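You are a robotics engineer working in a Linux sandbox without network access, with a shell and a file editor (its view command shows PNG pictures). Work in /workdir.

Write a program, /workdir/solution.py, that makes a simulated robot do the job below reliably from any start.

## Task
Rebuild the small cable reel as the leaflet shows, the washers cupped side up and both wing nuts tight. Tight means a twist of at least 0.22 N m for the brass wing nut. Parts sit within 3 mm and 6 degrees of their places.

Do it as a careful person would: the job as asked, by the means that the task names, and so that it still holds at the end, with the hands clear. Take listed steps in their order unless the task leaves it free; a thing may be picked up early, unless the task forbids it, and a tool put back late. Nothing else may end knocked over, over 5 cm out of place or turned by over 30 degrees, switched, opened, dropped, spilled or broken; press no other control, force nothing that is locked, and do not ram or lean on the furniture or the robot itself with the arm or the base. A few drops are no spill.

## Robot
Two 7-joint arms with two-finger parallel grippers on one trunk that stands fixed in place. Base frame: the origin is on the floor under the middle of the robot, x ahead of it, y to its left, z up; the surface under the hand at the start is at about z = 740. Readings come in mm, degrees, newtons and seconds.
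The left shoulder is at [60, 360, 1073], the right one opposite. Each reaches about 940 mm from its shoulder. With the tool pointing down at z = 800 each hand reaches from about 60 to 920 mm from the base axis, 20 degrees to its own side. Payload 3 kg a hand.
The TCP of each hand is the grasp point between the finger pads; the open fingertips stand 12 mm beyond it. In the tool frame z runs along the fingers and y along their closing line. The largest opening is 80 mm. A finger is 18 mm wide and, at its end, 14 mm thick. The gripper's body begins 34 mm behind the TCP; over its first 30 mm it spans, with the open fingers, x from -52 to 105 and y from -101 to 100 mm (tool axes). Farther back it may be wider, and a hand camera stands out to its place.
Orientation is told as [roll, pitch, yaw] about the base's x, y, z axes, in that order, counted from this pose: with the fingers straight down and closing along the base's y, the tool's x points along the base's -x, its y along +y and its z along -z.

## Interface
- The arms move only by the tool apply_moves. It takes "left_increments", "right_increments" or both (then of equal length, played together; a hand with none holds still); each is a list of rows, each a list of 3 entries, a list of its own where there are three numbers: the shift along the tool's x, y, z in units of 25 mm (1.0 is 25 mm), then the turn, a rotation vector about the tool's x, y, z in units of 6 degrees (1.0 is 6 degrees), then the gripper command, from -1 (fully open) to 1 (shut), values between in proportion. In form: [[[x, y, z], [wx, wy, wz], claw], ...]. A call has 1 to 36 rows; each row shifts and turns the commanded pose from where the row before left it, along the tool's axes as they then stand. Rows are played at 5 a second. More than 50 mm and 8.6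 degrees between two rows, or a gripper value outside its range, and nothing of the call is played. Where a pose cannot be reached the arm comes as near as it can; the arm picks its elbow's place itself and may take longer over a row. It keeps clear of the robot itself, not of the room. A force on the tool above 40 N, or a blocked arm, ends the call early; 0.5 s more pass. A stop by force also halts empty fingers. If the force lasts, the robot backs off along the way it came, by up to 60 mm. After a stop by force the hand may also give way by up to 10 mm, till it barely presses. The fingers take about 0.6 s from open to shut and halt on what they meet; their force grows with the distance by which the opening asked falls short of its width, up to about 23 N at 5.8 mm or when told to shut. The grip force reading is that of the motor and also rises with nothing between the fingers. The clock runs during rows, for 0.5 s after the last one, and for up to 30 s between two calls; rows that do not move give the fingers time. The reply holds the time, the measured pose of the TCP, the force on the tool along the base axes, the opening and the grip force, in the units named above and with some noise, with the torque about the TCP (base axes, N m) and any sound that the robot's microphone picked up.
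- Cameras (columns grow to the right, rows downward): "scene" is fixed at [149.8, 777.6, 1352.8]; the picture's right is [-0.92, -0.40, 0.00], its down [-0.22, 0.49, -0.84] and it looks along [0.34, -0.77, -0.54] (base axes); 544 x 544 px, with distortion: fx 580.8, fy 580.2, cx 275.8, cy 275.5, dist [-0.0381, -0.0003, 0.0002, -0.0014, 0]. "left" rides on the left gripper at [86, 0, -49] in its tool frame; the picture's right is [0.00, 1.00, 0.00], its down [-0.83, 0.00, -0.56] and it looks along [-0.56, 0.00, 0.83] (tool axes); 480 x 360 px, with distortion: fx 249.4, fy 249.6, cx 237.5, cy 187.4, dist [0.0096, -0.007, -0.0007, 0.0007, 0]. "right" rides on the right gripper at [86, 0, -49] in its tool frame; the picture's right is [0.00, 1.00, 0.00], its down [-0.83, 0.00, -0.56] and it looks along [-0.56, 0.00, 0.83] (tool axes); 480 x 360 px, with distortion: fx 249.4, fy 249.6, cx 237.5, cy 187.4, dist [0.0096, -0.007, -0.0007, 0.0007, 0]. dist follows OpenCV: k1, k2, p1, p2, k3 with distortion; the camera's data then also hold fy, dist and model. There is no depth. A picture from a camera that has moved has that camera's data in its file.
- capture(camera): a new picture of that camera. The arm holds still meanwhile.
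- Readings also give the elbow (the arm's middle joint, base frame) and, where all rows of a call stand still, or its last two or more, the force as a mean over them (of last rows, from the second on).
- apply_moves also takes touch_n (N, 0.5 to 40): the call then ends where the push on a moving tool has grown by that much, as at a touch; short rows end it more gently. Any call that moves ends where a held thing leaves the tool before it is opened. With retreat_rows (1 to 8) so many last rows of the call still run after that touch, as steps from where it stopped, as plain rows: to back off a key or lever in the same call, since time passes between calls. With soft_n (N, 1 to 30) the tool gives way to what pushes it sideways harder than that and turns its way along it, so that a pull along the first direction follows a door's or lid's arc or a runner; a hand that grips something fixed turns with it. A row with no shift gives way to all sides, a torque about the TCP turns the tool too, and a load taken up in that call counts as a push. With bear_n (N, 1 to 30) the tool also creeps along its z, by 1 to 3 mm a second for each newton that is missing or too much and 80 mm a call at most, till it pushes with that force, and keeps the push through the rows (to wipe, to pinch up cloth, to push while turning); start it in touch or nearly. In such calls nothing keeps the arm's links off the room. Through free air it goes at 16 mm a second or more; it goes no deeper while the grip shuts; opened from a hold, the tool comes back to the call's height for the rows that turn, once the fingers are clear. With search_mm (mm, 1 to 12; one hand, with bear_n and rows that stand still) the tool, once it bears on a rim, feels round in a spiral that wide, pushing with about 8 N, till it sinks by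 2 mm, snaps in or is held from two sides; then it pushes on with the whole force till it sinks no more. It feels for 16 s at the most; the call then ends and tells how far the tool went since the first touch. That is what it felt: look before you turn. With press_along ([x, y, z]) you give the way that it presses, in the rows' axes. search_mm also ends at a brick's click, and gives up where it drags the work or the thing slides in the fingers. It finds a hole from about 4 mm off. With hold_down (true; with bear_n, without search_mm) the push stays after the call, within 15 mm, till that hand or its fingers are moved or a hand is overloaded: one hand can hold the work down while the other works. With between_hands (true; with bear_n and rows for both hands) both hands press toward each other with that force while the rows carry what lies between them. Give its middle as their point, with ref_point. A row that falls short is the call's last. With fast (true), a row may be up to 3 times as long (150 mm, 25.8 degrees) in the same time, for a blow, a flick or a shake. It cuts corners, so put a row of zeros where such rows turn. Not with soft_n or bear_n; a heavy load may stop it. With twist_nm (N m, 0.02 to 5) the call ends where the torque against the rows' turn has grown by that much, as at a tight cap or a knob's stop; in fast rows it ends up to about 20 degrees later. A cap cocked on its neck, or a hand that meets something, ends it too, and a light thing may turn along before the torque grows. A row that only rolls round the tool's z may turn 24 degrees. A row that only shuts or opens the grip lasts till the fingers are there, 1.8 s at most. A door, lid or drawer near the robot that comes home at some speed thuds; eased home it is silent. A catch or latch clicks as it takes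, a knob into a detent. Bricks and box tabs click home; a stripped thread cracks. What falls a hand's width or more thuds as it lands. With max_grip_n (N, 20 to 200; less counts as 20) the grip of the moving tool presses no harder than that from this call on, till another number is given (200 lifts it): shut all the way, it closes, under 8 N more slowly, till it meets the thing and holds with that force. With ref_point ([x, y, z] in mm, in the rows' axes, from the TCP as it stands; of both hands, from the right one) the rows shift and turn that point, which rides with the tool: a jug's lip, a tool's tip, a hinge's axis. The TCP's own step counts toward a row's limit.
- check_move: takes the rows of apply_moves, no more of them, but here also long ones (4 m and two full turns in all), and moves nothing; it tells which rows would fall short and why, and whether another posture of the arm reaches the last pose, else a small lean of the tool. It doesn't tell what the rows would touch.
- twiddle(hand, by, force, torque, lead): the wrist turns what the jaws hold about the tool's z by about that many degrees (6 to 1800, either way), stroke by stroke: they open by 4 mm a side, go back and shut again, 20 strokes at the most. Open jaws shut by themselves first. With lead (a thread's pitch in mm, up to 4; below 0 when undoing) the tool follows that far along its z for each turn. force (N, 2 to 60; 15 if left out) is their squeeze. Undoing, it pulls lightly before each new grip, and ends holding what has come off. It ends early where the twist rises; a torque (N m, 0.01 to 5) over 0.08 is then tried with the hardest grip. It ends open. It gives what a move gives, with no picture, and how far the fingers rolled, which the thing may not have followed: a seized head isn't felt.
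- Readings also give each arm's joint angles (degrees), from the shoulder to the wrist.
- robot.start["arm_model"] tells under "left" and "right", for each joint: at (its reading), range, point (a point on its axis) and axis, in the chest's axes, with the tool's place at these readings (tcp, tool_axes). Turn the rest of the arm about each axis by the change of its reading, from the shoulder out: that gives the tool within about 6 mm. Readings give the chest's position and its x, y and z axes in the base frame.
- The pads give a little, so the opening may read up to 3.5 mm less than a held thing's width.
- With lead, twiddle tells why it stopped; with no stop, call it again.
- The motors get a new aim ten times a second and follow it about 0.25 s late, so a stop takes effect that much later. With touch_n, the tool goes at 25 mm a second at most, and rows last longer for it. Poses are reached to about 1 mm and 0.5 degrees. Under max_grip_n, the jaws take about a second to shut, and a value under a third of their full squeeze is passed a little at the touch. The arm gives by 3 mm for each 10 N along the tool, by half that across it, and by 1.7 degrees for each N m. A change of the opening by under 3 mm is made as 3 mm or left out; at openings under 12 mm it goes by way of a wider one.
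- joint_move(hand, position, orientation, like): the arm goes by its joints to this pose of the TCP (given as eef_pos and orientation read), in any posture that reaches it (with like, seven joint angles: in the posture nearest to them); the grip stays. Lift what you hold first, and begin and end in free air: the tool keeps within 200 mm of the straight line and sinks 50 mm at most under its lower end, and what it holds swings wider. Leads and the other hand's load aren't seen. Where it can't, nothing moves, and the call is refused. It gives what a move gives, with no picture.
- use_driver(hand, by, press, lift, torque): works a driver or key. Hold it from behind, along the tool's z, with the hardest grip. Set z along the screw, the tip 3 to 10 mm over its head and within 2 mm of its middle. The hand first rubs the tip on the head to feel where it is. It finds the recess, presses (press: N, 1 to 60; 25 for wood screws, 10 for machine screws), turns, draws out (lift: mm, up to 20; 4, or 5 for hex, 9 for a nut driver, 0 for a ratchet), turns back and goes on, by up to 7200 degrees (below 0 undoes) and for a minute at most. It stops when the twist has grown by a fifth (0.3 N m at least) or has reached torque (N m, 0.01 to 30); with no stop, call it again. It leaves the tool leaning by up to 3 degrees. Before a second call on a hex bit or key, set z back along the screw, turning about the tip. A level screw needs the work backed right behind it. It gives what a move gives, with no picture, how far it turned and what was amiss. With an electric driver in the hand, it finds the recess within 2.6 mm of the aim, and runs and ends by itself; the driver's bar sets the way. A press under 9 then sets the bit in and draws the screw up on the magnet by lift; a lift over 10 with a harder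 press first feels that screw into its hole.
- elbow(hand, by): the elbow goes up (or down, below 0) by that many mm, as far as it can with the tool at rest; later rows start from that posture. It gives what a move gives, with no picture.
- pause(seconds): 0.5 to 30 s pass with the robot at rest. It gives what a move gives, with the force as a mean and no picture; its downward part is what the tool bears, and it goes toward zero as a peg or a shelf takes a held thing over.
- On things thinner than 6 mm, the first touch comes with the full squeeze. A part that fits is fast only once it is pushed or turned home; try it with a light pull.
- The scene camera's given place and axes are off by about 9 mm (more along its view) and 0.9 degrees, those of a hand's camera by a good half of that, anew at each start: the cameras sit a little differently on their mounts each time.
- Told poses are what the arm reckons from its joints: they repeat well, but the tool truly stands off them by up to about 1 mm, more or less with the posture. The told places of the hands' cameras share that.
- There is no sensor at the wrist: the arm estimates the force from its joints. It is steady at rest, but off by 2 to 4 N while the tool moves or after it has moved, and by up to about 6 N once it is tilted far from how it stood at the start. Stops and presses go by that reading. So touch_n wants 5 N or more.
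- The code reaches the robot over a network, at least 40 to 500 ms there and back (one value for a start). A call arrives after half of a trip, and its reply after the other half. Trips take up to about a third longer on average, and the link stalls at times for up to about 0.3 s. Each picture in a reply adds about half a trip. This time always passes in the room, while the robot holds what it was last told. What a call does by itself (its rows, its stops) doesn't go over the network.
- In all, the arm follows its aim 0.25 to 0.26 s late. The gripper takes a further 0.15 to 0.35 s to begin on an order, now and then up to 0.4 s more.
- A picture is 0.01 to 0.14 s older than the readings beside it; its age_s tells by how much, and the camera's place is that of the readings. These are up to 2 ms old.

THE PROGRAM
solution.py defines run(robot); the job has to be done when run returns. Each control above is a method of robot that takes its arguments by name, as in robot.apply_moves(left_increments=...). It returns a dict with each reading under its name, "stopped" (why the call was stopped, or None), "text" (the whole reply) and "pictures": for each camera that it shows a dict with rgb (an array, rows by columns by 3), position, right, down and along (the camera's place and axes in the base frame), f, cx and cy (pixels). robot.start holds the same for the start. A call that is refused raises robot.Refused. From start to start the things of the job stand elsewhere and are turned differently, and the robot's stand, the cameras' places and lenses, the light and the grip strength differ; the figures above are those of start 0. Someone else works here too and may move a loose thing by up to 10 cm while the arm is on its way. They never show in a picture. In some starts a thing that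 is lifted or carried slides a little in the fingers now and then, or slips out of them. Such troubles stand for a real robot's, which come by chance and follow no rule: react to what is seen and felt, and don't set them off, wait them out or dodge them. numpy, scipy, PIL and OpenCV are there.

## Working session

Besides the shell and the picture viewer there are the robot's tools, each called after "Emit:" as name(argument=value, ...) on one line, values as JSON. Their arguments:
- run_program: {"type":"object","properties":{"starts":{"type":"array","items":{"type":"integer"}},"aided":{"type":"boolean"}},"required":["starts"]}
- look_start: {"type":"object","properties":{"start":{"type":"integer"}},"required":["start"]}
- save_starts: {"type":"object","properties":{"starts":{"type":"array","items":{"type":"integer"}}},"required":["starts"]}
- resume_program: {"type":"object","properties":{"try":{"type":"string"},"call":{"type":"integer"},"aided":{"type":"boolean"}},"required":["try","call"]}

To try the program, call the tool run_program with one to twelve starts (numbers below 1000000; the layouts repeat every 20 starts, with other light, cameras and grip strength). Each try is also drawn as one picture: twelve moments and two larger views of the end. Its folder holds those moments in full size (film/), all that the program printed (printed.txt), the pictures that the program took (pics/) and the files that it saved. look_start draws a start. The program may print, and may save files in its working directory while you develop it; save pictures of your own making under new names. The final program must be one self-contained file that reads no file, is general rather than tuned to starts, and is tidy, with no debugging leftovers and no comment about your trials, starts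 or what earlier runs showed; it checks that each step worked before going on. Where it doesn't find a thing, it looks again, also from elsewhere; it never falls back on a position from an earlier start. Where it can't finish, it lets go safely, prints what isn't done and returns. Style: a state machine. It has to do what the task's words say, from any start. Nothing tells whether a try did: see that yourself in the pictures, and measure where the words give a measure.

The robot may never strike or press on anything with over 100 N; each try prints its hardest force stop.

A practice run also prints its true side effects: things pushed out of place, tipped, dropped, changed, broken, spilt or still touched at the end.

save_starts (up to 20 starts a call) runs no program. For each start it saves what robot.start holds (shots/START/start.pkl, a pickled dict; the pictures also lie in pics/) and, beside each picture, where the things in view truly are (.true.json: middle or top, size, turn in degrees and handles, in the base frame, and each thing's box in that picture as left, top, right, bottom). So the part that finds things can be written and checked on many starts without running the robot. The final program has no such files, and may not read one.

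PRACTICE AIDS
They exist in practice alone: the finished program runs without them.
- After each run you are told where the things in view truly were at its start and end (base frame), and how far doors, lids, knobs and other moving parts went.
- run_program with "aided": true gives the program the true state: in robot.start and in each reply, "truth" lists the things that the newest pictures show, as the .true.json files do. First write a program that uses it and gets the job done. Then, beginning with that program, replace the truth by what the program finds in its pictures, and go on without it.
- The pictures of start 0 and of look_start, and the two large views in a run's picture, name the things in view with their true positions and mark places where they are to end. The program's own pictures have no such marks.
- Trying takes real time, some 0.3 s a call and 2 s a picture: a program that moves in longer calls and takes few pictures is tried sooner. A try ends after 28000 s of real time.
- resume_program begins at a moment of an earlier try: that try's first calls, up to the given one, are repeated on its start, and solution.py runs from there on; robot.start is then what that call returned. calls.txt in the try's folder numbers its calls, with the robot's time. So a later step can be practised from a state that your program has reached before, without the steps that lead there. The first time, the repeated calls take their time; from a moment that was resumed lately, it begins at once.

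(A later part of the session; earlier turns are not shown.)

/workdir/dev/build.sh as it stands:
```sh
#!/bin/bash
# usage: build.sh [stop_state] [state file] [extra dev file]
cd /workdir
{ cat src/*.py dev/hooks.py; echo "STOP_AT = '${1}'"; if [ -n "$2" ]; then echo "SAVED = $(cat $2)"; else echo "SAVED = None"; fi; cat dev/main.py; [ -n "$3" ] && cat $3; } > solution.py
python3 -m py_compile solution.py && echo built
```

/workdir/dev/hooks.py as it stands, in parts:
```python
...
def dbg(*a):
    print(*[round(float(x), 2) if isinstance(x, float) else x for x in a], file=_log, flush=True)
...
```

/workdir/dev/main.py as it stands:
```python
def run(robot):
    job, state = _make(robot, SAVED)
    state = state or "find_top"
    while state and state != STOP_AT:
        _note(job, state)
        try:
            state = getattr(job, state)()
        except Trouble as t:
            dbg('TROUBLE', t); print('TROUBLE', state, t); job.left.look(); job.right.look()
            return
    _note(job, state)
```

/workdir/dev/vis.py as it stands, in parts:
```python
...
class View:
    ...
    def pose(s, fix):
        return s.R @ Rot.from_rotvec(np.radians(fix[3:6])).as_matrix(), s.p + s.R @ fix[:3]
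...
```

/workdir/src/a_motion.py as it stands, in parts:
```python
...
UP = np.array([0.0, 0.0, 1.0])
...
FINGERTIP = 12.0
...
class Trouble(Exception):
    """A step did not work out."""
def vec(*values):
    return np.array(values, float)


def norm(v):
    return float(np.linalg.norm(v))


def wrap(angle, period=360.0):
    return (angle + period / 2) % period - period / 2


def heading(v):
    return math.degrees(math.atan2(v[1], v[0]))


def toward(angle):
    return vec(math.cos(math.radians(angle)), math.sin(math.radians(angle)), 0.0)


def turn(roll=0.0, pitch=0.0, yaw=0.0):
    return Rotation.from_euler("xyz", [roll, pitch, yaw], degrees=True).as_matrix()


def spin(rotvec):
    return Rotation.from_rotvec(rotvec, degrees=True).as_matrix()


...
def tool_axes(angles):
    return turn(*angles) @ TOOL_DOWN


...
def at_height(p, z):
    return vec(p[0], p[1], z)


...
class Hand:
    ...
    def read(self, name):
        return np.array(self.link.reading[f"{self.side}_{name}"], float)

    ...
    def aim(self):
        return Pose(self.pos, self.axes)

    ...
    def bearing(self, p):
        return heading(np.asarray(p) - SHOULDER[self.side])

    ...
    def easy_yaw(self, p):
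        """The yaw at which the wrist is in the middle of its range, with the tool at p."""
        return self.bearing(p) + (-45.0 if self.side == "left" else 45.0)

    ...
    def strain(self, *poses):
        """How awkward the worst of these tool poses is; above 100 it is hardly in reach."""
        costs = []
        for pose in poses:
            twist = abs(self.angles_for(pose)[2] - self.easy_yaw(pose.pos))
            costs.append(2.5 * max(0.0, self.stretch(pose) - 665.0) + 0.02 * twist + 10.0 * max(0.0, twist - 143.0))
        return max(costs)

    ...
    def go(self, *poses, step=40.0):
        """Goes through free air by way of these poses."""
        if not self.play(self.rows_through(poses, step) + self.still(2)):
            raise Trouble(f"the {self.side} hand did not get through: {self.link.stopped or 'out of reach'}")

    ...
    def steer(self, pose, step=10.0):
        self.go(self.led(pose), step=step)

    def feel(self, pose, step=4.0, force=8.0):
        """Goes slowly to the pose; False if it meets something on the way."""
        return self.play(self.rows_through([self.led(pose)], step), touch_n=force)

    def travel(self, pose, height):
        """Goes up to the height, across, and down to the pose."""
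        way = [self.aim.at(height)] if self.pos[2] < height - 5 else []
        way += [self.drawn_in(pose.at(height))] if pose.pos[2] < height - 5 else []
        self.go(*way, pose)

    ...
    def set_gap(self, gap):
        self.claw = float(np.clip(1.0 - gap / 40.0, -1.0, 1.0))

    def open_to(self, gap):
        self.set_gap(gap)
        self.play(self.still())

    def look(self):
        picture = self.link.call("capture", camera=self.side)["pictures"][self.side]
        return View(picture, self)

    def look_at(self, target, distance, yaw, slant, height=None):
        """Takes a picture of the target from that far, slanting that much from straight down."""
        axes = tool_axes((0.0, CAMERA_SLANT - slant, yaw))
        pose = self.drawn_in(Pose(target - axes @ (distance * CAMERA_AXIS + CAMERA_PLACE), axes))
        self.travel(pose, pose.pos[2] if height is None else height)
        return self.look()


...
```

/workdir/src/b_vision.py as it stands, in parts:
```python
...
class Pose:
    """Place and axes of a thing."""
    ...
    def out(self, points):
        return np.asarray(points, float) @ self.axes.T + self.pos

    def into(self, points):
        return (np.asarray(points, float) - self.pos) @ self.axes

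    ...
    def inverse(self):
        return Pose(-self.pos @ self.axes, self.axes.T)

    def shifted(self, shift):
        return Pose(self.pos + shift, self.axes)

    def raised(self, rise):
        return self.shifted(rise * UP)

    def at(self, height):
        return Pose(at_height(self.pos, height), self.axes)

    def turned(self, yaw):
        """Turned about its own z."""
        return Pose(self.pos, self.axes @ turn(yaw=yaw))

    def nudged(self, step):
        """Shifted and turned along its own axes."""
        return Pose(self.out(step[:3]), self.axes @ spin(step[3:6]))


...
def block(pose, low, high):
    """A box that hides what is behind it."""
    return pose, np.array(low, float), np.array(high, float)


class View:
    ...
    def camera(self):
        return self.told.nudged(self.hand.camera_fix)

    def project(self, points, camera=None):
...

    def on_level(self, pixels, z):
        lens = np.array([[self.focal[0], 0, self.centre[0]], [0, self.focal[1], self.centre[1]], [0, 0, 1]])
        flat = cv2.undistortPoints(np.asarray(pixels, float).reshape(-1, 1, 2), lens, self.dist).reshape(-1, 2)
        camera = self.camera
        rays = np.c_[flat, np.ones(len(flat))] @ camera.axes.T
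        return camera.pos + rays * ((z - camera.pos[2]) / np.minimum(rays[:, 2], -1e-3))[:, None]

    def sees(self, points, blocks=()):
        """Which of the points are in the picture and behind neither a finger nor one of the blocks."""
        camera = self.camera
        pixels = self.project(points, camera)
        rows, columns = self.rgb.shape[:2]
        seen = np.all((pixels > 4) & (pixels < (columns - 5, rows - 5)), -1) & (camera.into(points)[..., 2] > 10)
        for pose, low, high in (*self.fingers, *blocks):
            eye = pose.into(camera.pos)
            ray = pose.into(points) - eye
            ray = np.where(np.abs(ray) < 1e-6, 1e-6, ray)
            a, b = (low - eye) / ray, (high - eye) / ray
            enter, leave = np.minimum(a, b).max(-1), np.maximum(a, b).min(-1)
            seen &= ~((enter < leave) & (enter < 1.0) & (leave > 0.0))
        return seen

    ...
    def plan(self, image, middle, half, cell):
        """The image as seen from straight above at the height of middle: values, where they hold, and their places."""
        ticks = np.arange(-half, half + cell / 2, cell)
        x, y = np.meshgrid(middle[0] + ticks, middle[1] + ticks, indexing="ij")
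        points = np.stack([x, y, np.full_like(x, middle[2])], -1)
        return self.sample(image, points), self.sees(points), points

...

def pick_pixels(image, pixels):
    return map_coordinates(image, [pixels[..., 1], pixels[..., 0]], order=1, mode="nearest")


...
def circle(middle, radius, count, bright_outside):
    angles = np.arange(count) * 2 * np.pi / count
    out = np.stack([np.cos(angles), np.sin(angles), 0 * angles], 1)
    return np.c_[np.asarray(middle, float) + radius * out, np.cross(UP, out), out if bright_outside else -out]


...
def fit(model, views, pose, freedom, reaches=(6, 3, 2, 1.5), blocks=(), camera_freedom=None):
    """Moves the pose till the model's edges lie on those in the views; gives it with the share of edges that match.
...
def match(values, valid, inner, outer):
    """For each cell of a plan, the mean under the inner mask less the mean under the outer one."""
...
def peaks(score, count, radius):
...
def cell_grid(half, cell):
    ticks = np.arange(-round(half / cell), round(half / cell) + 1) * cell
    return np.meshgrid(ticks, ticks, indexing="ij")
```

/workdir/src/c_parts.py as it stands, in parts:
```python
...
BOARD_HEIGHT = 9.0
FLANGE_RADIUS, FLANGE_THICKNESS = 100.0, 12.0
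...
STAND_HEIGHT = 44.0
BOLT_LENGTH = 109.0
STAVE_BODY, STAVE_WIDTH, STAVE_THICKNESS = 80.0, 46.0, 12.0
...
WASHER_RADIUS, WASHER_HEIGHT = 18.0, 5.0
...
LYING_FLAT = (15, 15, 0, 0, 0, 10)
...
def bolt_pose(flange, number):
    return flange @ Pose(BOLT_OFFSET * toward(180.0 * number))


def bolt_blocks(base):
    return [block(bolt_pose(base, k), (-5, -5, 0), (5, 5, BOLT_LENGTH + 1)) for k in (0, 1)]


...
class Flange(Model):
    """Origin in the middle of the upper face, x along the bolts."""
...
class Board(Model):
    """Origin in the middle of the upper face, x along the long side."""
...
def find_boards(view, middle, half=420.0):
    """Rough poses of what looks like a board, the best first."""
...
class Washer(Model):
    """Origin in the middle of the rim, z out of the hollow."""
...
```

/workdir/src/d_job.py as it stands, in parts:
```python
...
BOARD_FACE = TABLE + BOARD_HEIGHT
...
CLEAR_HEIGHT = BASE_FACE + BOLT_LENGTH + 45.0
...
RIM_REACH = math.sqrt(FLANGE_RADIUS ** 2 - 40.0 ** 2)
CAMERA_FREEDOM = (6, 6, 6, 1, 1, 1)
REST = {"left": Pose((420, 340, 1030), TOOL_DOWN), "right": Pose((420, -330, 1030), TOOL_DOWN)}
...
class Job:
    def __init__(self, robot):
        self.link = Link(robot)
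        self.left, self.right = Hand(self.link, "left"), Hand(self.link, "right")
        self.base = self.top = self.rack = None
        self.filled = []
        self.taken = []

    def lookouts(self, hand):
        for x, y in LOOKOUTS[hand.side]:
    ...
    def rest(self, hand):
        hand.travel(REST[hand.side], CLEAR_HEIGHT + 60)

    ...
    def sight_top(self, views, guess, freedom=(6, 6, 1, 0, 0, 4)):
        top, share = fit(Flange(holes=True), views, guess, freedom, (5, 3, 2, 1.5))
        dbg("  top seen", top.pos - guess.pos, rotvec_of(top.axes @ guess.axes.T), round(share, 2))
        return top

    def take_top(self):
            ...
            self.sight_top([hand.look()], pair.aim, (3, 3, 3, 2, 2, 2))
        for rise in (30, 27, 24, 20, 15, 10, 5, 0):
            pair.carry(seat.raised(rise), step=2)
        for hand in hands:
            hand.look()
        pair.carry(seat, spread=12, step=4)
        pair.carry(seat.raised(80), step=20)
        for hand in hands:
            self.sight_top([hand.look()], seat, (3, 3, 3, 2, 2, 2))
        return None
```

View /workdir/m.png

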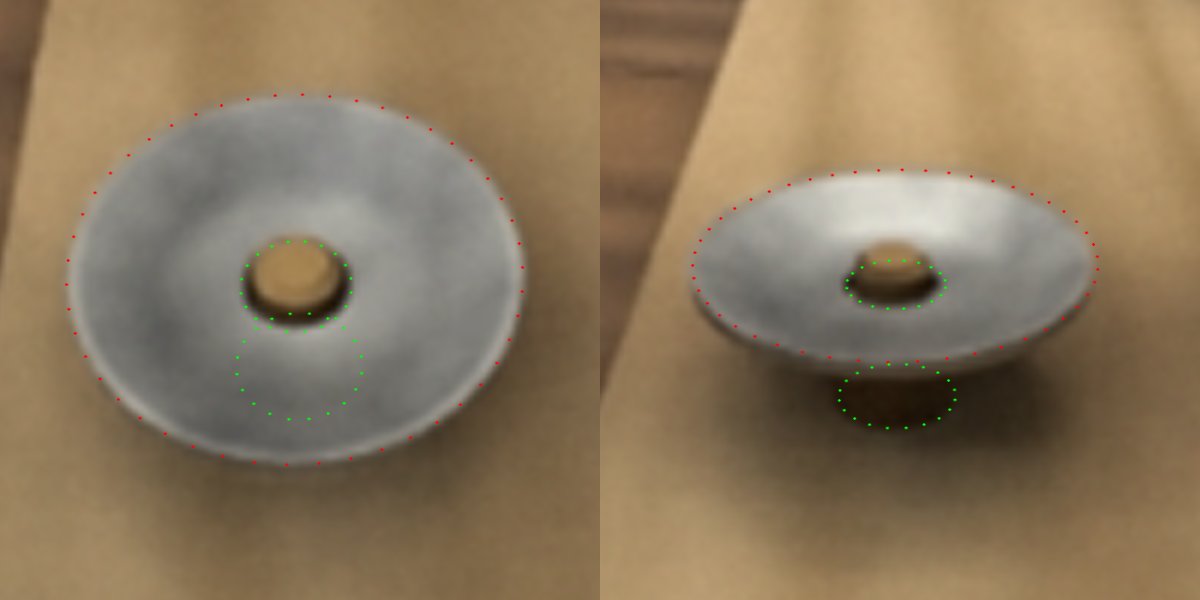

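```bash
cd /workdir && python3 - <<'EOF'
s=open('src/c_parts.py').read()
s+='''

def find_washers(view, middle, half, blocks=()):
    """Poses of the washers that lie level at about the height of middle."""
    cell = 2.0
    values, valid, points = view.plan(view.greyness, middle, half, cell)
    radius = np.hypot(*cell_grid(28.0, cell))
    score = match(values, valid, (radius > 7) & (radius < 15), (radius > 21) & (radius < 28))
    washers = []
    for i, j in peaks(score - 0.12, 6, 12):
        washer, share = fit(Washer(), [view], Pose(points[i, j]), (5, 5, 3, 0, 0, 0), (4, 2, 1.5), blocks)
        if share > 0.7 and abs(washer.pos[2] - middle[2]) < 15:
            washers.append(washer)
    return washers


# A wing nut's origin is the middle of its foot; x runs along the wings and z along the bore.
WING_OUTLINE = [(7.0, 3.5), (9.3, 3.4), (14.4, 6.1), (19.3, 13.0), (18.8, 18.7), (16.0, 20.6), (11.1, 19.7), (6.5, 12.3)]
NUT_PARTS = [np.vstack([circle((0, 0, 0), 8.1, 16, True), circle((0, 0, 11.2), 7.0, 16, True)])[:, :3]]
NUT_PARTS += [np.array([(side * x, y, z) for x, z in WING_OUTLINE for y in (-1.65, 1.65)]) for side in (-1, 1)]
NUT_MIDDLE = vec(0, 0, 10.0)
NUT_SPAN, WING_TIP_HEIGHT = 38.6, 16.0


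def brass_patches(view, least=25):
    """For each patch of brass colour: its middle pixel and its mask."""
    mask = (view.brassiness > 0.6) & (view.rgb[..., 0] > 1.05 * view.rgb[..., 1]) & (view.rgb[..., 1] > 25)
    mask = cv2.morphologyEx(mask.astype(np.uint8), cv2.MORPH_CLOSE, np.ones((5, 5)))
    count, labels, stats, middles = cv2.connectedComponentsWithStats(mask)
    return [(middles[k], labels == k) for k in range(1, count) if stats[k, cv2.CC_STAT_AREA] >= least]


class Silhouette:
    """The patch of brass that a view shows nearest to a point, to be compared with a wing nut in some pose."""

    def __init__(self, view, point, within):
        self.view = view
        scale = view.focal[0] / norm(point - view.camera.pos)
        expected = view.project(point)
        patches = [patch for patch in brass_patches(view, 60 * scale ** 2) if norm(patch[0] - expected) < within * scale]
        if not patches:
            raise Trouble("the wing nut is not where it was")
        self.middle, mask = min(patches, key=lambda patch: norm(patch[0] - expected))
        self.size = 2 * round(30 * scale)
        self.corner = np.round(self.middle).astype(int) - self.size // 2
        near = cv2.dilate(mask.astype(np.uint8), np.ones((5, 5)))
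        self.brass = self.window(np.clip((view.brassiness - 0.45) / 0.3, 0, 1) * near)
        self.valid = self.window(np.ones(mask.shape))

    def window(self, image):
        shift = np.float32([[1, 0, -self.corner[0]], [0, 1, -self.corner[1]]])
        return cv2.warpAffine(image.astype(np.float32), shift, (self.size, self.size))

    def difference(self, nut):
        fine = 3
        drawing = np.zeros((fine * self.size, fine * self.size), np.uint8)
        for part in NUT_PARTS:
            pixels = (self.view.project(nut.out(part)) - self.corner + 0.5) * fine - 0.5
            cv2.fillConvexPoly(drawing, cv2.convexHull(np.round(16 * pixels).astype(np.int32)), 255, cv2.LINE_AA, 4)
        drawing = cv2.resize(drawing, (self.size, self.size), interpolation=cv2.INTER_AREA).astype(np.float32) / 255
        return ((cv2.GaussianBlur(drawing, (0, 0), 1.0) - self.brass) * self.valid).ravel()


def nut_misfit(silhouettes, nut):
    return sum((s.difference(nut) ** 2).sum() for s in silhouettes) / sum(s.brass.sum() for s in silhouettes)


def fit_nut(silhouettes, nut, freedom, rounds=10):
    """Moves the nut about its middle till it covers the silhouettes; gives its pose and the share of them that is missed."""
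    spread = np.array(freedom, float)
    middle, step = nut @ Pose(NUT_MIDDLE), np.zeros(6)

    def posed(values):
        return middle.nudged(values) @ Pose(-NUT_MIDDLE)

    def misses(values):
        return np.concatenate([s.difference(posed(values)) for s in silhouettes])

    probes = np.diag([0.3, 0.3, 0.3, 1.5, 1.5, 1.5])
    for _ in range(rounds):
        slopes = np.stack([(misses(step + probe) - misses(step - probe)) / (2 * probe.sum()) for probe in probes], 1)
        step -= np.linalg.solve(slopes.T @ slopes + np.diag(2.0 / spread ** 2), slopes.T @ misses(step) + 2.0 * step / spread ** 2)
    return posed(step), nut_misfit(silhouettes, posed(step))


def find_nut(views, point):
    """The pose of the wing nut near the point, standing or lying, from views of it from two sides."""
    silhouettes = [Silhouette(view, point, 25.0) for view in views]
    middle = crossing([(s.view, s.middle) for s in silhouettes])
    postures = [turn(yaw=yaw) for yaw in range(0, 180, 15)]
    postures += [turn(90, 0, yaw) @ turn(yaw=roll) for yaw in range(0, 360, 15) for roll in (-25, 0, 25)]
    guesses = sorted((Pose(middle, axes) @ Pose(-NUT_MIDDLE) for axes in postures), key=lambda nut: nut_misfit(silhouettes, nut))
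    nut, misfit = min((fit_nut(silhouettes, guess, (9, 9, 9, 30, 30, 30)) for guess in guesses[:3]), key=lambda result: result[1])
    dbg("  nut found", nut.out(NUT_MIDDLE), nut.tilt, nut.yaw, nut.axes[2, 0], misfit)
    if misfit > 0.2:
        raise Trouble("the brass thing does not look like a wing nut")
    return nut
'''
open('src/c_parts.py','w').write(s)
s=open('src/b_vision.py').read()
s=s.replace('''    def on_level(self, pixels, z):
        lens''','''    def ray(self, pixel):
        lens''')
a=s.index("        flat = cv2.undistortPoints"); b=s.index("    def sees(")
s=s[:a]+'''        flat = cv2.undistortPoints(np.asarray(pixel, float).reshape(1, 1, 2), lens, self.dist).ravel()
        return self.camera.axes @ np.r_[flat, 1.0] / math.hypot(norm(flat), 1.0)

    def on_level(self, pixel, z):
        eye, ray = self.camera.pos, self.ray(pixel)
        return eye + ray * (z - eye[2]) / min(ray[2], -1e-3)

'''+s[b:]
s=s.replace('''def pick_pixels(''','''def crossing(sightings):
    """The point nearest to the rays of these (view, pixel) pairs."""
    across = [np.eye(3) - np.outer(view.ray(pixel), view.ray(pixel)) for view, pixel in sightings]
    return np.linalg.solve(sum(across), sum(a @ view.camera.pos for a, (view, _) in zip(across, sightings)))


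def pick_pixels(''')
open('src/b_vision.py','w').write(s)
EOF
cat >> src/d_job.py <<'EOF'

    # ------------------------------------------------------------ washers

    def find_tray(self):
        hand = self.right
        self.rest(self.left)
        middle = at_height(self.stand.pos, BOARD_FACE)
        view = hand.look_at(middle - 50 * toward(hand.bearing(middle)), 330, hand.bearing(middle), 15, CLEAR_HEIGHT + 40)
        for guess in find_boards(view, middle, 200.0):
            tray, share = fit(Board(), [view], guess, LYING_FLAT, (8, 4, 2, 1.5))
            dbg("  tray", tray.pos, tray.yaw, share, tray.into(middle))
            if share > 0.6:
                self.tray = tray if tray.into(middle)[0] > 0 else tray.turned(180)
                return "take_washer"
        raise Trouble("the flange board is not to be seen")

    def crowding(self, tool):
        """How far the hand in this pose comes too near to the reel."""
        outline = tool.out(HAND_OUTLINE)
        return max(0.0, FLANGE_RADIUS + 12.0 - np.linalg.norm(outline[:, :2] - self.base.pos[:2], axis=1).min())

    def upright_tool(self, hand, point, yaws, liked):
        """Of the poses at the point with the fingers down and one of these yaws, the handiest."""
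        tools = [Pose(point, tool_axes((0, 0, yaw))) for yaw in yaws]
        return min(tools, key=lambda tool: hand.strain(tool) + 5.0 * self.crowding(tool) + 0.1 * abs(wrap(tool.yaw + 180 - liked)))

    def take_washer(self):
        hand = self.right
        pegs = self.tray.out((PEG_ROW, 55, 15))
        view = hand.look_at(pegs, 230, hand.easy_yaw(pegs), 20, CLEAR_HEIGHT)
        washers = find_washers(view, pegs, 140.0)
        dbg("  washers", [w.pos for w in washers])
        if not washers:
            raise Trouble("no washer is to be seen")
        washer = max(washers, key=lambda w: norm(w.pos - self.base.pos))
        tool = self.upright_tool(hand, washer.pos + 4.0 * UP, self.tray.yaw + np.array([-110, -90, -70, 70, 90, 110]), hand.easy_yaw(washer.pos))
        hand.set_gap(2 * WASHER_RADIUS + 10)
        hand.travel(tool.raised(35), CLEAR_HEIGHT)
        washer, share = fit(Washer(), [hand.look()], washer, (5, 5, 3, 0, 0, 0), (10, 5, 2, 1.5))
        dbg("  washer seen", washer.pos, share)
        tool = Pose(washer.pos + 4.0 * UP, tool.axes)
        hand.steer(tool.raised(14))
        if not hand.feel(tool):
            raise Trouble("the fingers met something beside the washer")
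        hand.open_to(0)
        self.held = hand.tool.inverse() @ washer
        hand.go(hand.aim.raised(25), step=10)
        self.sight_held_washer(hand.look())
        return "set_washer"

    def sight_held_washer(self, view):
        washer, share = fit(Washer(), [view], view.tool @ self.held, (2, 2, 2, 4, 4, 0), (5, 3, 2, 1.5))
        held = view.tool.inverse() @ washer
        dbg("  held washer", held.pos, held.axes[:, 2], share)
        if share > 0.5:
            self.held = held

    def sight_reel(self, view, blocks=()):
        reel = self.base.raised(STAVE_BODY + FLANGE_THICKNESS)
        seen, share = fit(Flange(), [view], reel, (6, 6, 1, 0, 0, 4), (8, 4, 2, 1.5), bolt_blocks(self.base) + list(blocks))
        dbg("  reel seen", seen.pos - reel.pos, wrap(seen.yaw - reel.yaw), share)
        if share < 0.5:
            raise Trouble("the reel is not where it was")
        self.base = seen.raised(-STAVE_BODY - FLANGE_THICKNESS)

    def bolt_tip(self, number):
        return bolt_pose(self.base, number).pos + BOLT_LENGTH * UP

    def over_bolt(self, number, rise, yaw):
        """The tool pose that holds the thing level, its origin that far above the bolt's tip."""
        axes = tool_axes((0, 0, yaw))
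        up = axes @ self.held.axes[:, 2]
        axes = spin(np.degrees(np.cross(up, UP))) @ axes
        return Pose(self.bolt_tip(number) + rise * UP - axes @ self.held.pos, axes)

    def set_washer(self):
        hand, number = self.right, len(self.washers_on)
        yaw = hand.bearing(self.base.pos) + 15
        hand.travel(self.over_bolt(number, 40, yaw), CLEAR_HEIGHT)
        view = hand.look()
        self.sight_held_washer(view)
        self.sight_reel(view, [block(view.tool @ self.held, (-19, -19, -5), (19, 19, 1))])
        for rise in (18, 8):
            hand.steer(self.over_bolt(number, rise, yaw))
        hand.feel(self.over_bolt(number, -7, yaw), 2.0, 6.0)
        dbg("  washer off", (hand.tool @ self.held).pos - self.bolt_tip(number))
        self.sight_held_washer(hand.look())
        hand.open_to(2 * WASHER_RADIUS + 10)
        hand.go(hand.aim.raised(45), step=15)
        place = Pose(self.bolt_tip(number) - 12 * UP)
        washer, share = fit(Washer(), [hand.look()], place, (2, 2, 2, 4, 4, 0), (5, 3, 2, 1.5), bolt_blocks(self.base))
        dbg("  washer placed", washer.pos - place.pos, washer.tilt, share)
        self.washers_on.append(number)
        return "take_washer" if len(self.washers_on) < 2 else "find_nut"

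    # ------------------------------------------------------------ wing nuts

    def ground(self, points, others=()):
        """The height of what lies under these points."""
        local = self.tray.into(points)
        x, y = local[..., 0], local[..., 1]
        height = np.where((np.abs(x) < 151.5) & (np.abs(y) < 111.5), 0.0, -BOARD_HEIGHT)
        for peg in PEG_PLACES:
            height = np.where(np.hypot(x - PEG_ROW, y - peg) < 7.0, 15.0, height)
        height = np.where(np.hypot(x - STAND_PLACE, y) < 44.0, STAND_HEIGHT - BOARD_HEIGHT, height) + self.tray.pos[2]
        for other in others:
            height = np.where(np.linalg.norm(points[..., :2] - other[:2], axis=-1) < 20.0, np.maximum(height, other[2] + 14.0), height)
        return height

    def find_nut(self):
        hand = self.right
        middle = self.tray.out((-90, -50, 8))
        view = hand.look_at(middle, 260, hand.easy_yaw(middle), 15, CLEAR_HEIGHT)
        self.nut_places = [view.on_level(pixel, middle[2]) for pixel, _ in brass_patches(view, 60)]
        self.nut_places = [p for p in self.nut_places if norm(p - middle) < 160]
        dbg("  nuts", self.nut_places)
        self.nut_places.sort(key=lambda p: -p[0])
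        self.nut_place = self.nut_places.pop(0)
        return "take_nut"

    def nut_grips(self, nut):
        """Ways to take the nut from above: cost, tool pose, width and whether it is held by the tips of its wings."""
        ways = [((-19.3, 0, WING_TIP_HEIGHT), (19.3, 0, WING_TIP_HEIGHT), (0, -4, 4), True)]
        if nut.tilt > 30:
            ways += [((0, 0, 0), (0, 0, 15.5), (0,), False)]
            ways += [((side * 20.3, 0, 14.2), (side * 12.0, 0, 20.4), (0,), False) for side in (-1, 1)]
        x, y = np.meshgrid(np.linspace(-9, 9, 7), np.linspace(1.0, 18.5, 7))
        grips = []
        for kind, (a, b, offsets, by_tips) in enumerate(ways):
            a, b = nut.out(a), nut.out(b)
            width = norm((b - a)[:2])
            for flip, offset in itertools.product((90, -90), offsets):
                tool = Pose((a + b) / 2, tool_axes((0, 0, heading(b - a) + flip))) @ Pose((offset, 0, 0))
                soles = np.concatenate([tool.out(np.stack([x, side * (y + width / 2), 0 * x], -1)) for side in (-1, 1)])
                floor, lowest = self.ground(soles, self.nut_places).max(), min(a[2], b[2])
                tool = tool.at(max(floor, lowest - 10.0) + FINGERTIP)
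                depth = min(lowest - floor, 6.0)
                turns_up = nut.tilt < 30 or (by_tips and tool.axes[:, 0] @ nut.axes[:, 2] > 0)
                cost = (0, 45, 40, 40)[kind] + 15 * (not turns_up) + 2 * abs(offset) - 3 * depth + 300 * (depth < 0.8)
                grips.append((cost + self.right.strain(tool) + 5.0 * self.crowding(tool), tool, width, turns_up, kind, depth))
        return sorted(grips, key=lambda grip: grip[0])

    def take_nut(self):
        hand, place = self.right, self.nut_place
        easy = hand.easy_yaw(place)
        views = [hand.look_at(place, 150, easy + yaw, 30, place[2] + 70) for yaw in (-45, 45)]
        nut = find_nut(views, place)
        cost, tool, width, turns_up, kind, depth = self.nut_grips(nut)[0]
        dbg("  nut grip", cost, tool.pos, width, turns_up, kind, depth)
        hand.set_gap(width + 9)
        hand.travel(tool.raised(32), place[2] + 70)
        view = hand.look()
        seen, misfit = fit_nut([Silhouette(view, nut.out(NUT_MIDDLE), 10.0)], nut, (1, 1, 1, 2, 2, 2))
        dbg("  nut seen", seen.pos - nut.pos, misfit)
        tool = tool.shifted(at_height(seen.out(NUT_MIDDLE) - nut.out(NUT_MIDDLE), 0))
        hand.steer(tool.raised(18))
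        hand.steer(tool.raised(8)) if depth < 4 else None
        hand.feel(tool.raised(-2.0 if depth < 4 else 0.7), 1.5 if depth < 4 else 3.0, 5.0)
        dbg("  down", hand.true_pos - tool.pos)
        hand.open_to(0)
        self.held = hand.tool.inverse() @ seen
        hand.go(hand.aim.raised(20), step=10)
        self.sight_held_nut(hand.look())
        return "set_nut" if nut.tilt < 30 else "stand_nut"

    def sight_held_nut(self, view):
        guess = view.tool @ self.held
        nut, misfit = fit_nut([Silhouette(view, guess.out(NUT_MIDDLE), 15.0)], guess, (2, 2, 2, 8, 8, 8))
        self.held = view.tool.inverse() @ nut
        dbg("  held nut", self.held.pos, self.held.axes[:, 2], self.held.axes[:, 0], misfit)

    def stand_nut(self):
        hand = self.right
        top = self.tray.out((STAND_PLACE, 0, STAND_HEIGHT - BOARD_HEIGHT))
        axes = tool_axes((0, 76, hand.bearing(top) + 160))
        foot = (Pose((0, 0, 0), axes) @ self.held).out(np.vstack(NUT_PARTS))[:, 2].min()
        tool = Pose(at_height(top - axes @ self.held.pos, top[2] - foot), axes)
        hand.go(hand.aim.at(top[2] + 70), Pose(tool.pos + 50 * UP, tool_axes((0, 0, hand.bearing(top) + 160))), tool.raised(50), tool.raised(8), step=25)
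        self.sight_held_nut(hand.look())
        hand.feel(tool.raised(-3), 1.5, 5.0)
        dbg("  down", hand.true_pos - tool.pos)
        hand.look()
        hand.open_to(NUT_SPAN + 12)
        hand.look()
        hand.go(hand.aim.raised(55), step=15)
        self.nut_place = top + NUT_MIDDLE
        return "take_nut"

    def set_nut(self):
        hand, number = self.right, len(self.nuts_on)
        yaw = hand.easy_yaw(self.base.pos) + 90
        hand.travel(self.over_bolt(number, 28, yaw), CLEAR_HEIGHT + 10)
        view = hand.look()
        self.sight_held_nut(view)
        self.sight_reel(view, [block(view.tool @ self.held, (-20, -9, -1), (20, 9, 22))])
        for rise in (12, 4):
            hand.steer(self.over_bolt(number, rise, yaw))
        hand.feel(self.over_bolt(number, -5, yaw), 1.0, 5.0)
        dbg("  nut off", (hand.tool @ self.held).pos - self.bolt_tip(number))
        self.sight_held_nut(hand.look())
        return None
EOF
python3 - <<'EOF'
s=open('/workdir/src/d_job.py').read()
s=s.replace("CAMERA_FREEDOM =","""HAND_OUTLINE = [(x, side * y, -40) for x, y in ((105, 25), (70, 30), (35, 60), (35, 100), (0, 100), (-35, 100), (-52, 50), (-52, 0)) for side in (-1, 1)]
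PEG_ROW, PEG_PLACES, STAND_PLACE = -112.0, (82.0, 30.0, -27.0, -80.0), 45.0
CAMERA_FREEDOM =""")
s=s.replace("        self.taken = []\n","        self.taken = []\n        self.washers_on, self.nuts_on = [], []\n")
s=s.replace('''            self.sight_top([hand.look()], seat, (3, 3, 3, 2, 2, 2))
        return None''','''            self.sight_top([hand.look()], seat, (3, 3, 3, 2, 2, 2))
        self.stand = self.top
        return "find_tray"''')
open('/workdir/src/d_job.py','w').write(s)
import ast
d=ast.literal_eval(open('/workdir/runs/012_start1/state155.txt').read()); d['state']='find_tray'; d['job']['stand']=d['job']['top']
open('/workdir/runs/012_start1/state155.txt','w').write(repr(d))
EOF
dev/build.sh "" runs/012_start1/state155.txt
```

```text
built
```

Emit:
resume_program(try="012_start1", call=155, aided=true)

```text
start 1: the program ran to its end; ended at 452 s after 96 calls; force stops 0; side effects: rl nut1 is still touched; picture: runs/015_start1/film.png
truly, at the start (base frame, mm): bolted reel flange middle [568.0, 23.0, 803.0], turned -95.0 degrees; reel stave middle [476.0, 373.0, 801.0], turned 12.0 degrees; reel stave middle [491.0, 307.0, 801.0], turned 12.0 degrees; reel stave middle [505.0, 240.0, 801.0], turned 12.0 degrees; reel stave middle [594.0, 398.0, 801.0], turned 12.0 degrees; reel stave middle [608.0, 332.0, 801.0], turned 12.0 degrees; reel stave middle [622.0, 265.0, 801.0], turned 12.0 degrees; loose reel flange middle [599.0, -234.0, 790.0], turned -82.0 degrees; cupped washer middle [432.0, -174.0, 761.0], turned -82.0 degrees; cupped washer middle [439.0, -225.0, 761.0], turned -82.0 degrees; brass wing nut middle [463.0, -297.0, 757.0], turned -34.0 degrees; brass wing nut middle [525.0, -340.0, 757.0],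 turned 143.0 degrees; stave board middle [549.0, 319.0, 750.0], turned -78.0 degrees; leaflet middle [854.0, -38.0, 873.0], turned -91.0 degrees; flange board middle [554.0, -240.0, 762.0], turned -82.0 degrees
truly, at the end (base frame, mm): bolted reel flange middle [567.0, 23.0, 803.0], turned -95.0 degrees; reel stave middle [515.0, -1.0, 797.0], turned 25.0 degrees; reel stave middle [520.0, 57.0, 797.0], turned -35.0 degrees; reel stave middle [572.0, 81.0, 797.0], turned -95.0 degrees; reel stave middle [621.0, 48.0, 797.0], turned -155.0 degrees; reel stave middle [615.0, -10.0, 797.0], turned 145.0 degrees; reel stave middle [563.0, -34.0, 797.0], turned -95.0 degrees; loose reel flange middle [568.0, 23.0, 843.0], turned -95.0 degrees; cupped washer middle [564.0, -11.0, 851.0], turned -109.0 degrees; cupped washer middle [571.0, 57.0, 851.0], turned -109.0 degrees; brass wing nut middle [463.0, -298.0, 757.0], turned -31.0 degrees; brass wing nut middle [570.0, 57.0, 871.0], turned -98.0 degrees; stave board middle [549.0, 319.0, 750.0], turned -78.0 degrees; leaflet middle [854.0, -38.0, 873.0], turned -91.0 degrees; flange board middle [555.0, -241.0, 762.0], turned -82.0 degrees
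```

```bash
cd /workdir && cat > dev/lg.sh <<'EOF'
#!/bin/bash
# usage: lg.sh run  -> notes only
grep -vE "^   #" /workdir/runs/$1/log.txt | cut -c1-${2:-170}
EOF
chmod +x dev/lg.sh; dev/lg.sh 015_start1; tail -8 runs/015_start1/log.txt | cut -c1-200
```

```text
STATE find_tray after call 155
  tray [ 554.7  -241.18  749.  ] 7.8 0.96 [44.52  0.49  0.  ]
STATE take_washer after call 158
  washers [array([ 432.01, -175.1 ,  765.22]), array([ 438.99, -226.14,  765.41])]
  washer seen [ 439.06 -225.89  764.1 ] 1.0
  held washer [0.45 0.34 4.95] [ 0.04  0.01 -1.  ] 0.81
STATE set_washer after call 167
  held washer [0.5  0.25 4.9 ] [ 0.04  0.   -1.  ] 1.0
  reel seen [ 0.98 -0.61 -0.24] 0.41 0.92
  washer off [-0.11 -0.18 -7.38]
  held washer [0.53 0.41 4.6 ] [ 0.02  0.01 -1.  ] 0.47
  washer placed [ 0.22 -0.04  0.05] 1.75 0.85
STATE take_washer after call 176
  washers [array([ 432.16, -174.85,  765.18])]
  washer seen [ 432.36 -174.03  764.09] 1.0
  held washer [0.82 0.25 4.52] [ 0.03  0.   -1.  ] 0.91
STATE set_washer after call 185
  held washer [0.99 0.2  4.4 ] [ 0.03  0.01 -1.  ] 0.75
  reel seen [-0.15  0.29  0.27] 0.05 0.92
      >> stopped in row 4 (right hand): the force on the tool changed by as much as was asked; the commanded pose now lies on the row's line, as far along as the tool got
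  washer off [-0.52  0.04  4.05]
  held washer [1.08 0.3  4.45] [ 0.02  0.01 -1.  ] 0.62
  washer placed [-0.82 -0.39 -0.16] 1.11 0.85
STATE find_nut after call 194
  nuts [array([ 461.88, -295.46,  757.  ]), array([ 523.15, -339.31,  757.  ])]
STATE take_nut after call 196
  nut found [ 523.03 -338.93  755.99] 86.52 142.99 -0.31 0.018962407
  nut grip 11.05 [ 526.54 -334.07  761.  ] 36.68 False 0 1.35
  nut seen [ 0.23  0.34 -0.54] 0.025400007
      >> stopped in row 8 (right hand): the force on the tool changed by as much as was asked; the commanded pose now lies on the row's line, as far along as the tool got
  down [ 0.46 -0.11  0.3 ]
  held nut [15.49 -0.01  6.76] [-1.    0.02 -0.03] [0.01 0.95 0.32] 0.044987198
STATE stand_nut after call 208
  held nut [17.01 -0.01  5.88] [-1.    0.01 -0.05] [-0.01  0.94  0.33] 0.028253138
      >> stopped in row 5 (right hand): the force on the tool changed by as much as was asked; the commanded pose now lies on the row's line, as far along as the tool got
  down [ 0.25 -0.06  3.8 ]
STATE take_nut after call 215
  nut found [ 607.38 -233.26  791.46] 88.55 -75.26 -0.31 0.020624617
  nut grip -4.25 [ 601.59 -234.84  796.  ] 36.75 True 0 1.71
  nut seen [-0.93 -0.54  1.34] 0.01435445
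      >> stopped in row 7 (right hand): the force on the tool changed by as much as was asked; the commanded pose now lies on the row's line, as far along as the tool got
  down [-0.23  0.66  0.2 ]
  held nut [-18.37   0.31   5.65] [ 1.    0.01 -0.  ] [ 0.01 -0.96  0.29] 0.06149367
STATE stand_nut after call 227
  held nut [-17.07   0.15   4.42] [1.   0.02 0.04] [ 0.   -0.95  0.3 ] 0.048493195
      >> stopped in row 9 (right hand): the force on the tool changed by as much as was asked; the commanded pose now lies on the row's line, as far along as the tool got
  down [ 0.61  0.54 -1.3 ]
STATE take_nut after call 234
  nut found [ 598.42 -233.85  793.52] 0.51 66.04 -0.01 0.033837084
  nut grip -16.36 [ 598.42 -233.8   801.37] 38.6 True 0 6.0
  nut seen [-0.69  0.16  0.56] 0.032036364
  down [0.28 0.34 0.23]
  held nut [ 0.03  0.27 17.85] [ 0.01 -0.   -1.  ] [-0.01  1.   -0.  ] 0.036512505
STATE set_nut after call 245
  held nut [-1.58  0.39 17.97] [ 0.08 -0.   -1.  ] [-0.  1. -0.] 0.05468679
  reel seen [ 0.37 -0.36 -0.14] -0.08 0.87
  nut off [-0.56 -0.19 -5.19]
  held nut [-2.07  0.38 18.58] [ 0.07 -0.   -1.  ] [-0.  1. -0.] 0.07938413
STATE None after call 251
  reel seen [ 0.37 -0.36 -0.14] -0.08 0.87
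   #248 t447.1 apply r n4 p[570.9,57.3,896.6] o[-0.4,4.6,172.1] F[-0.1,-0.2,0.4] T[-0.09,-0.03,-0.08] g37.6/36.8 j[12,34,31,104,-28,46,-115] e[281,-270,1296] 
   #249 t448.5 apply r n3 p[571.4,56.8,887.7] o[-0.1,5.0,171.6] F[0.8,0.9,0.8] T[-0.23,0.11,0.12] g37.6/36.6 j[12,35,30,104,-29,46,-114] e[284,-268,1292] 
   #250 t451.1 apply r n9 p[570.3,56.8,878.6] o[-0.1,5.0,172.1] F[-0.4,0.4,1.1] T[-0.13,-0.07,0.12] g37.6/36.4 j[13,35,30,104,-30,45,-114] e[287,-267,1289] {'touch_n': 5.0}
  nut off [-0.56 -0.19 -5.19]
   #251 capture right
  held nut [-2.07  0.38 18.58] [ 0.07 -0.   -1.  ] [-0.  1. -0.] 0.07938413
STATE None after call 251
```

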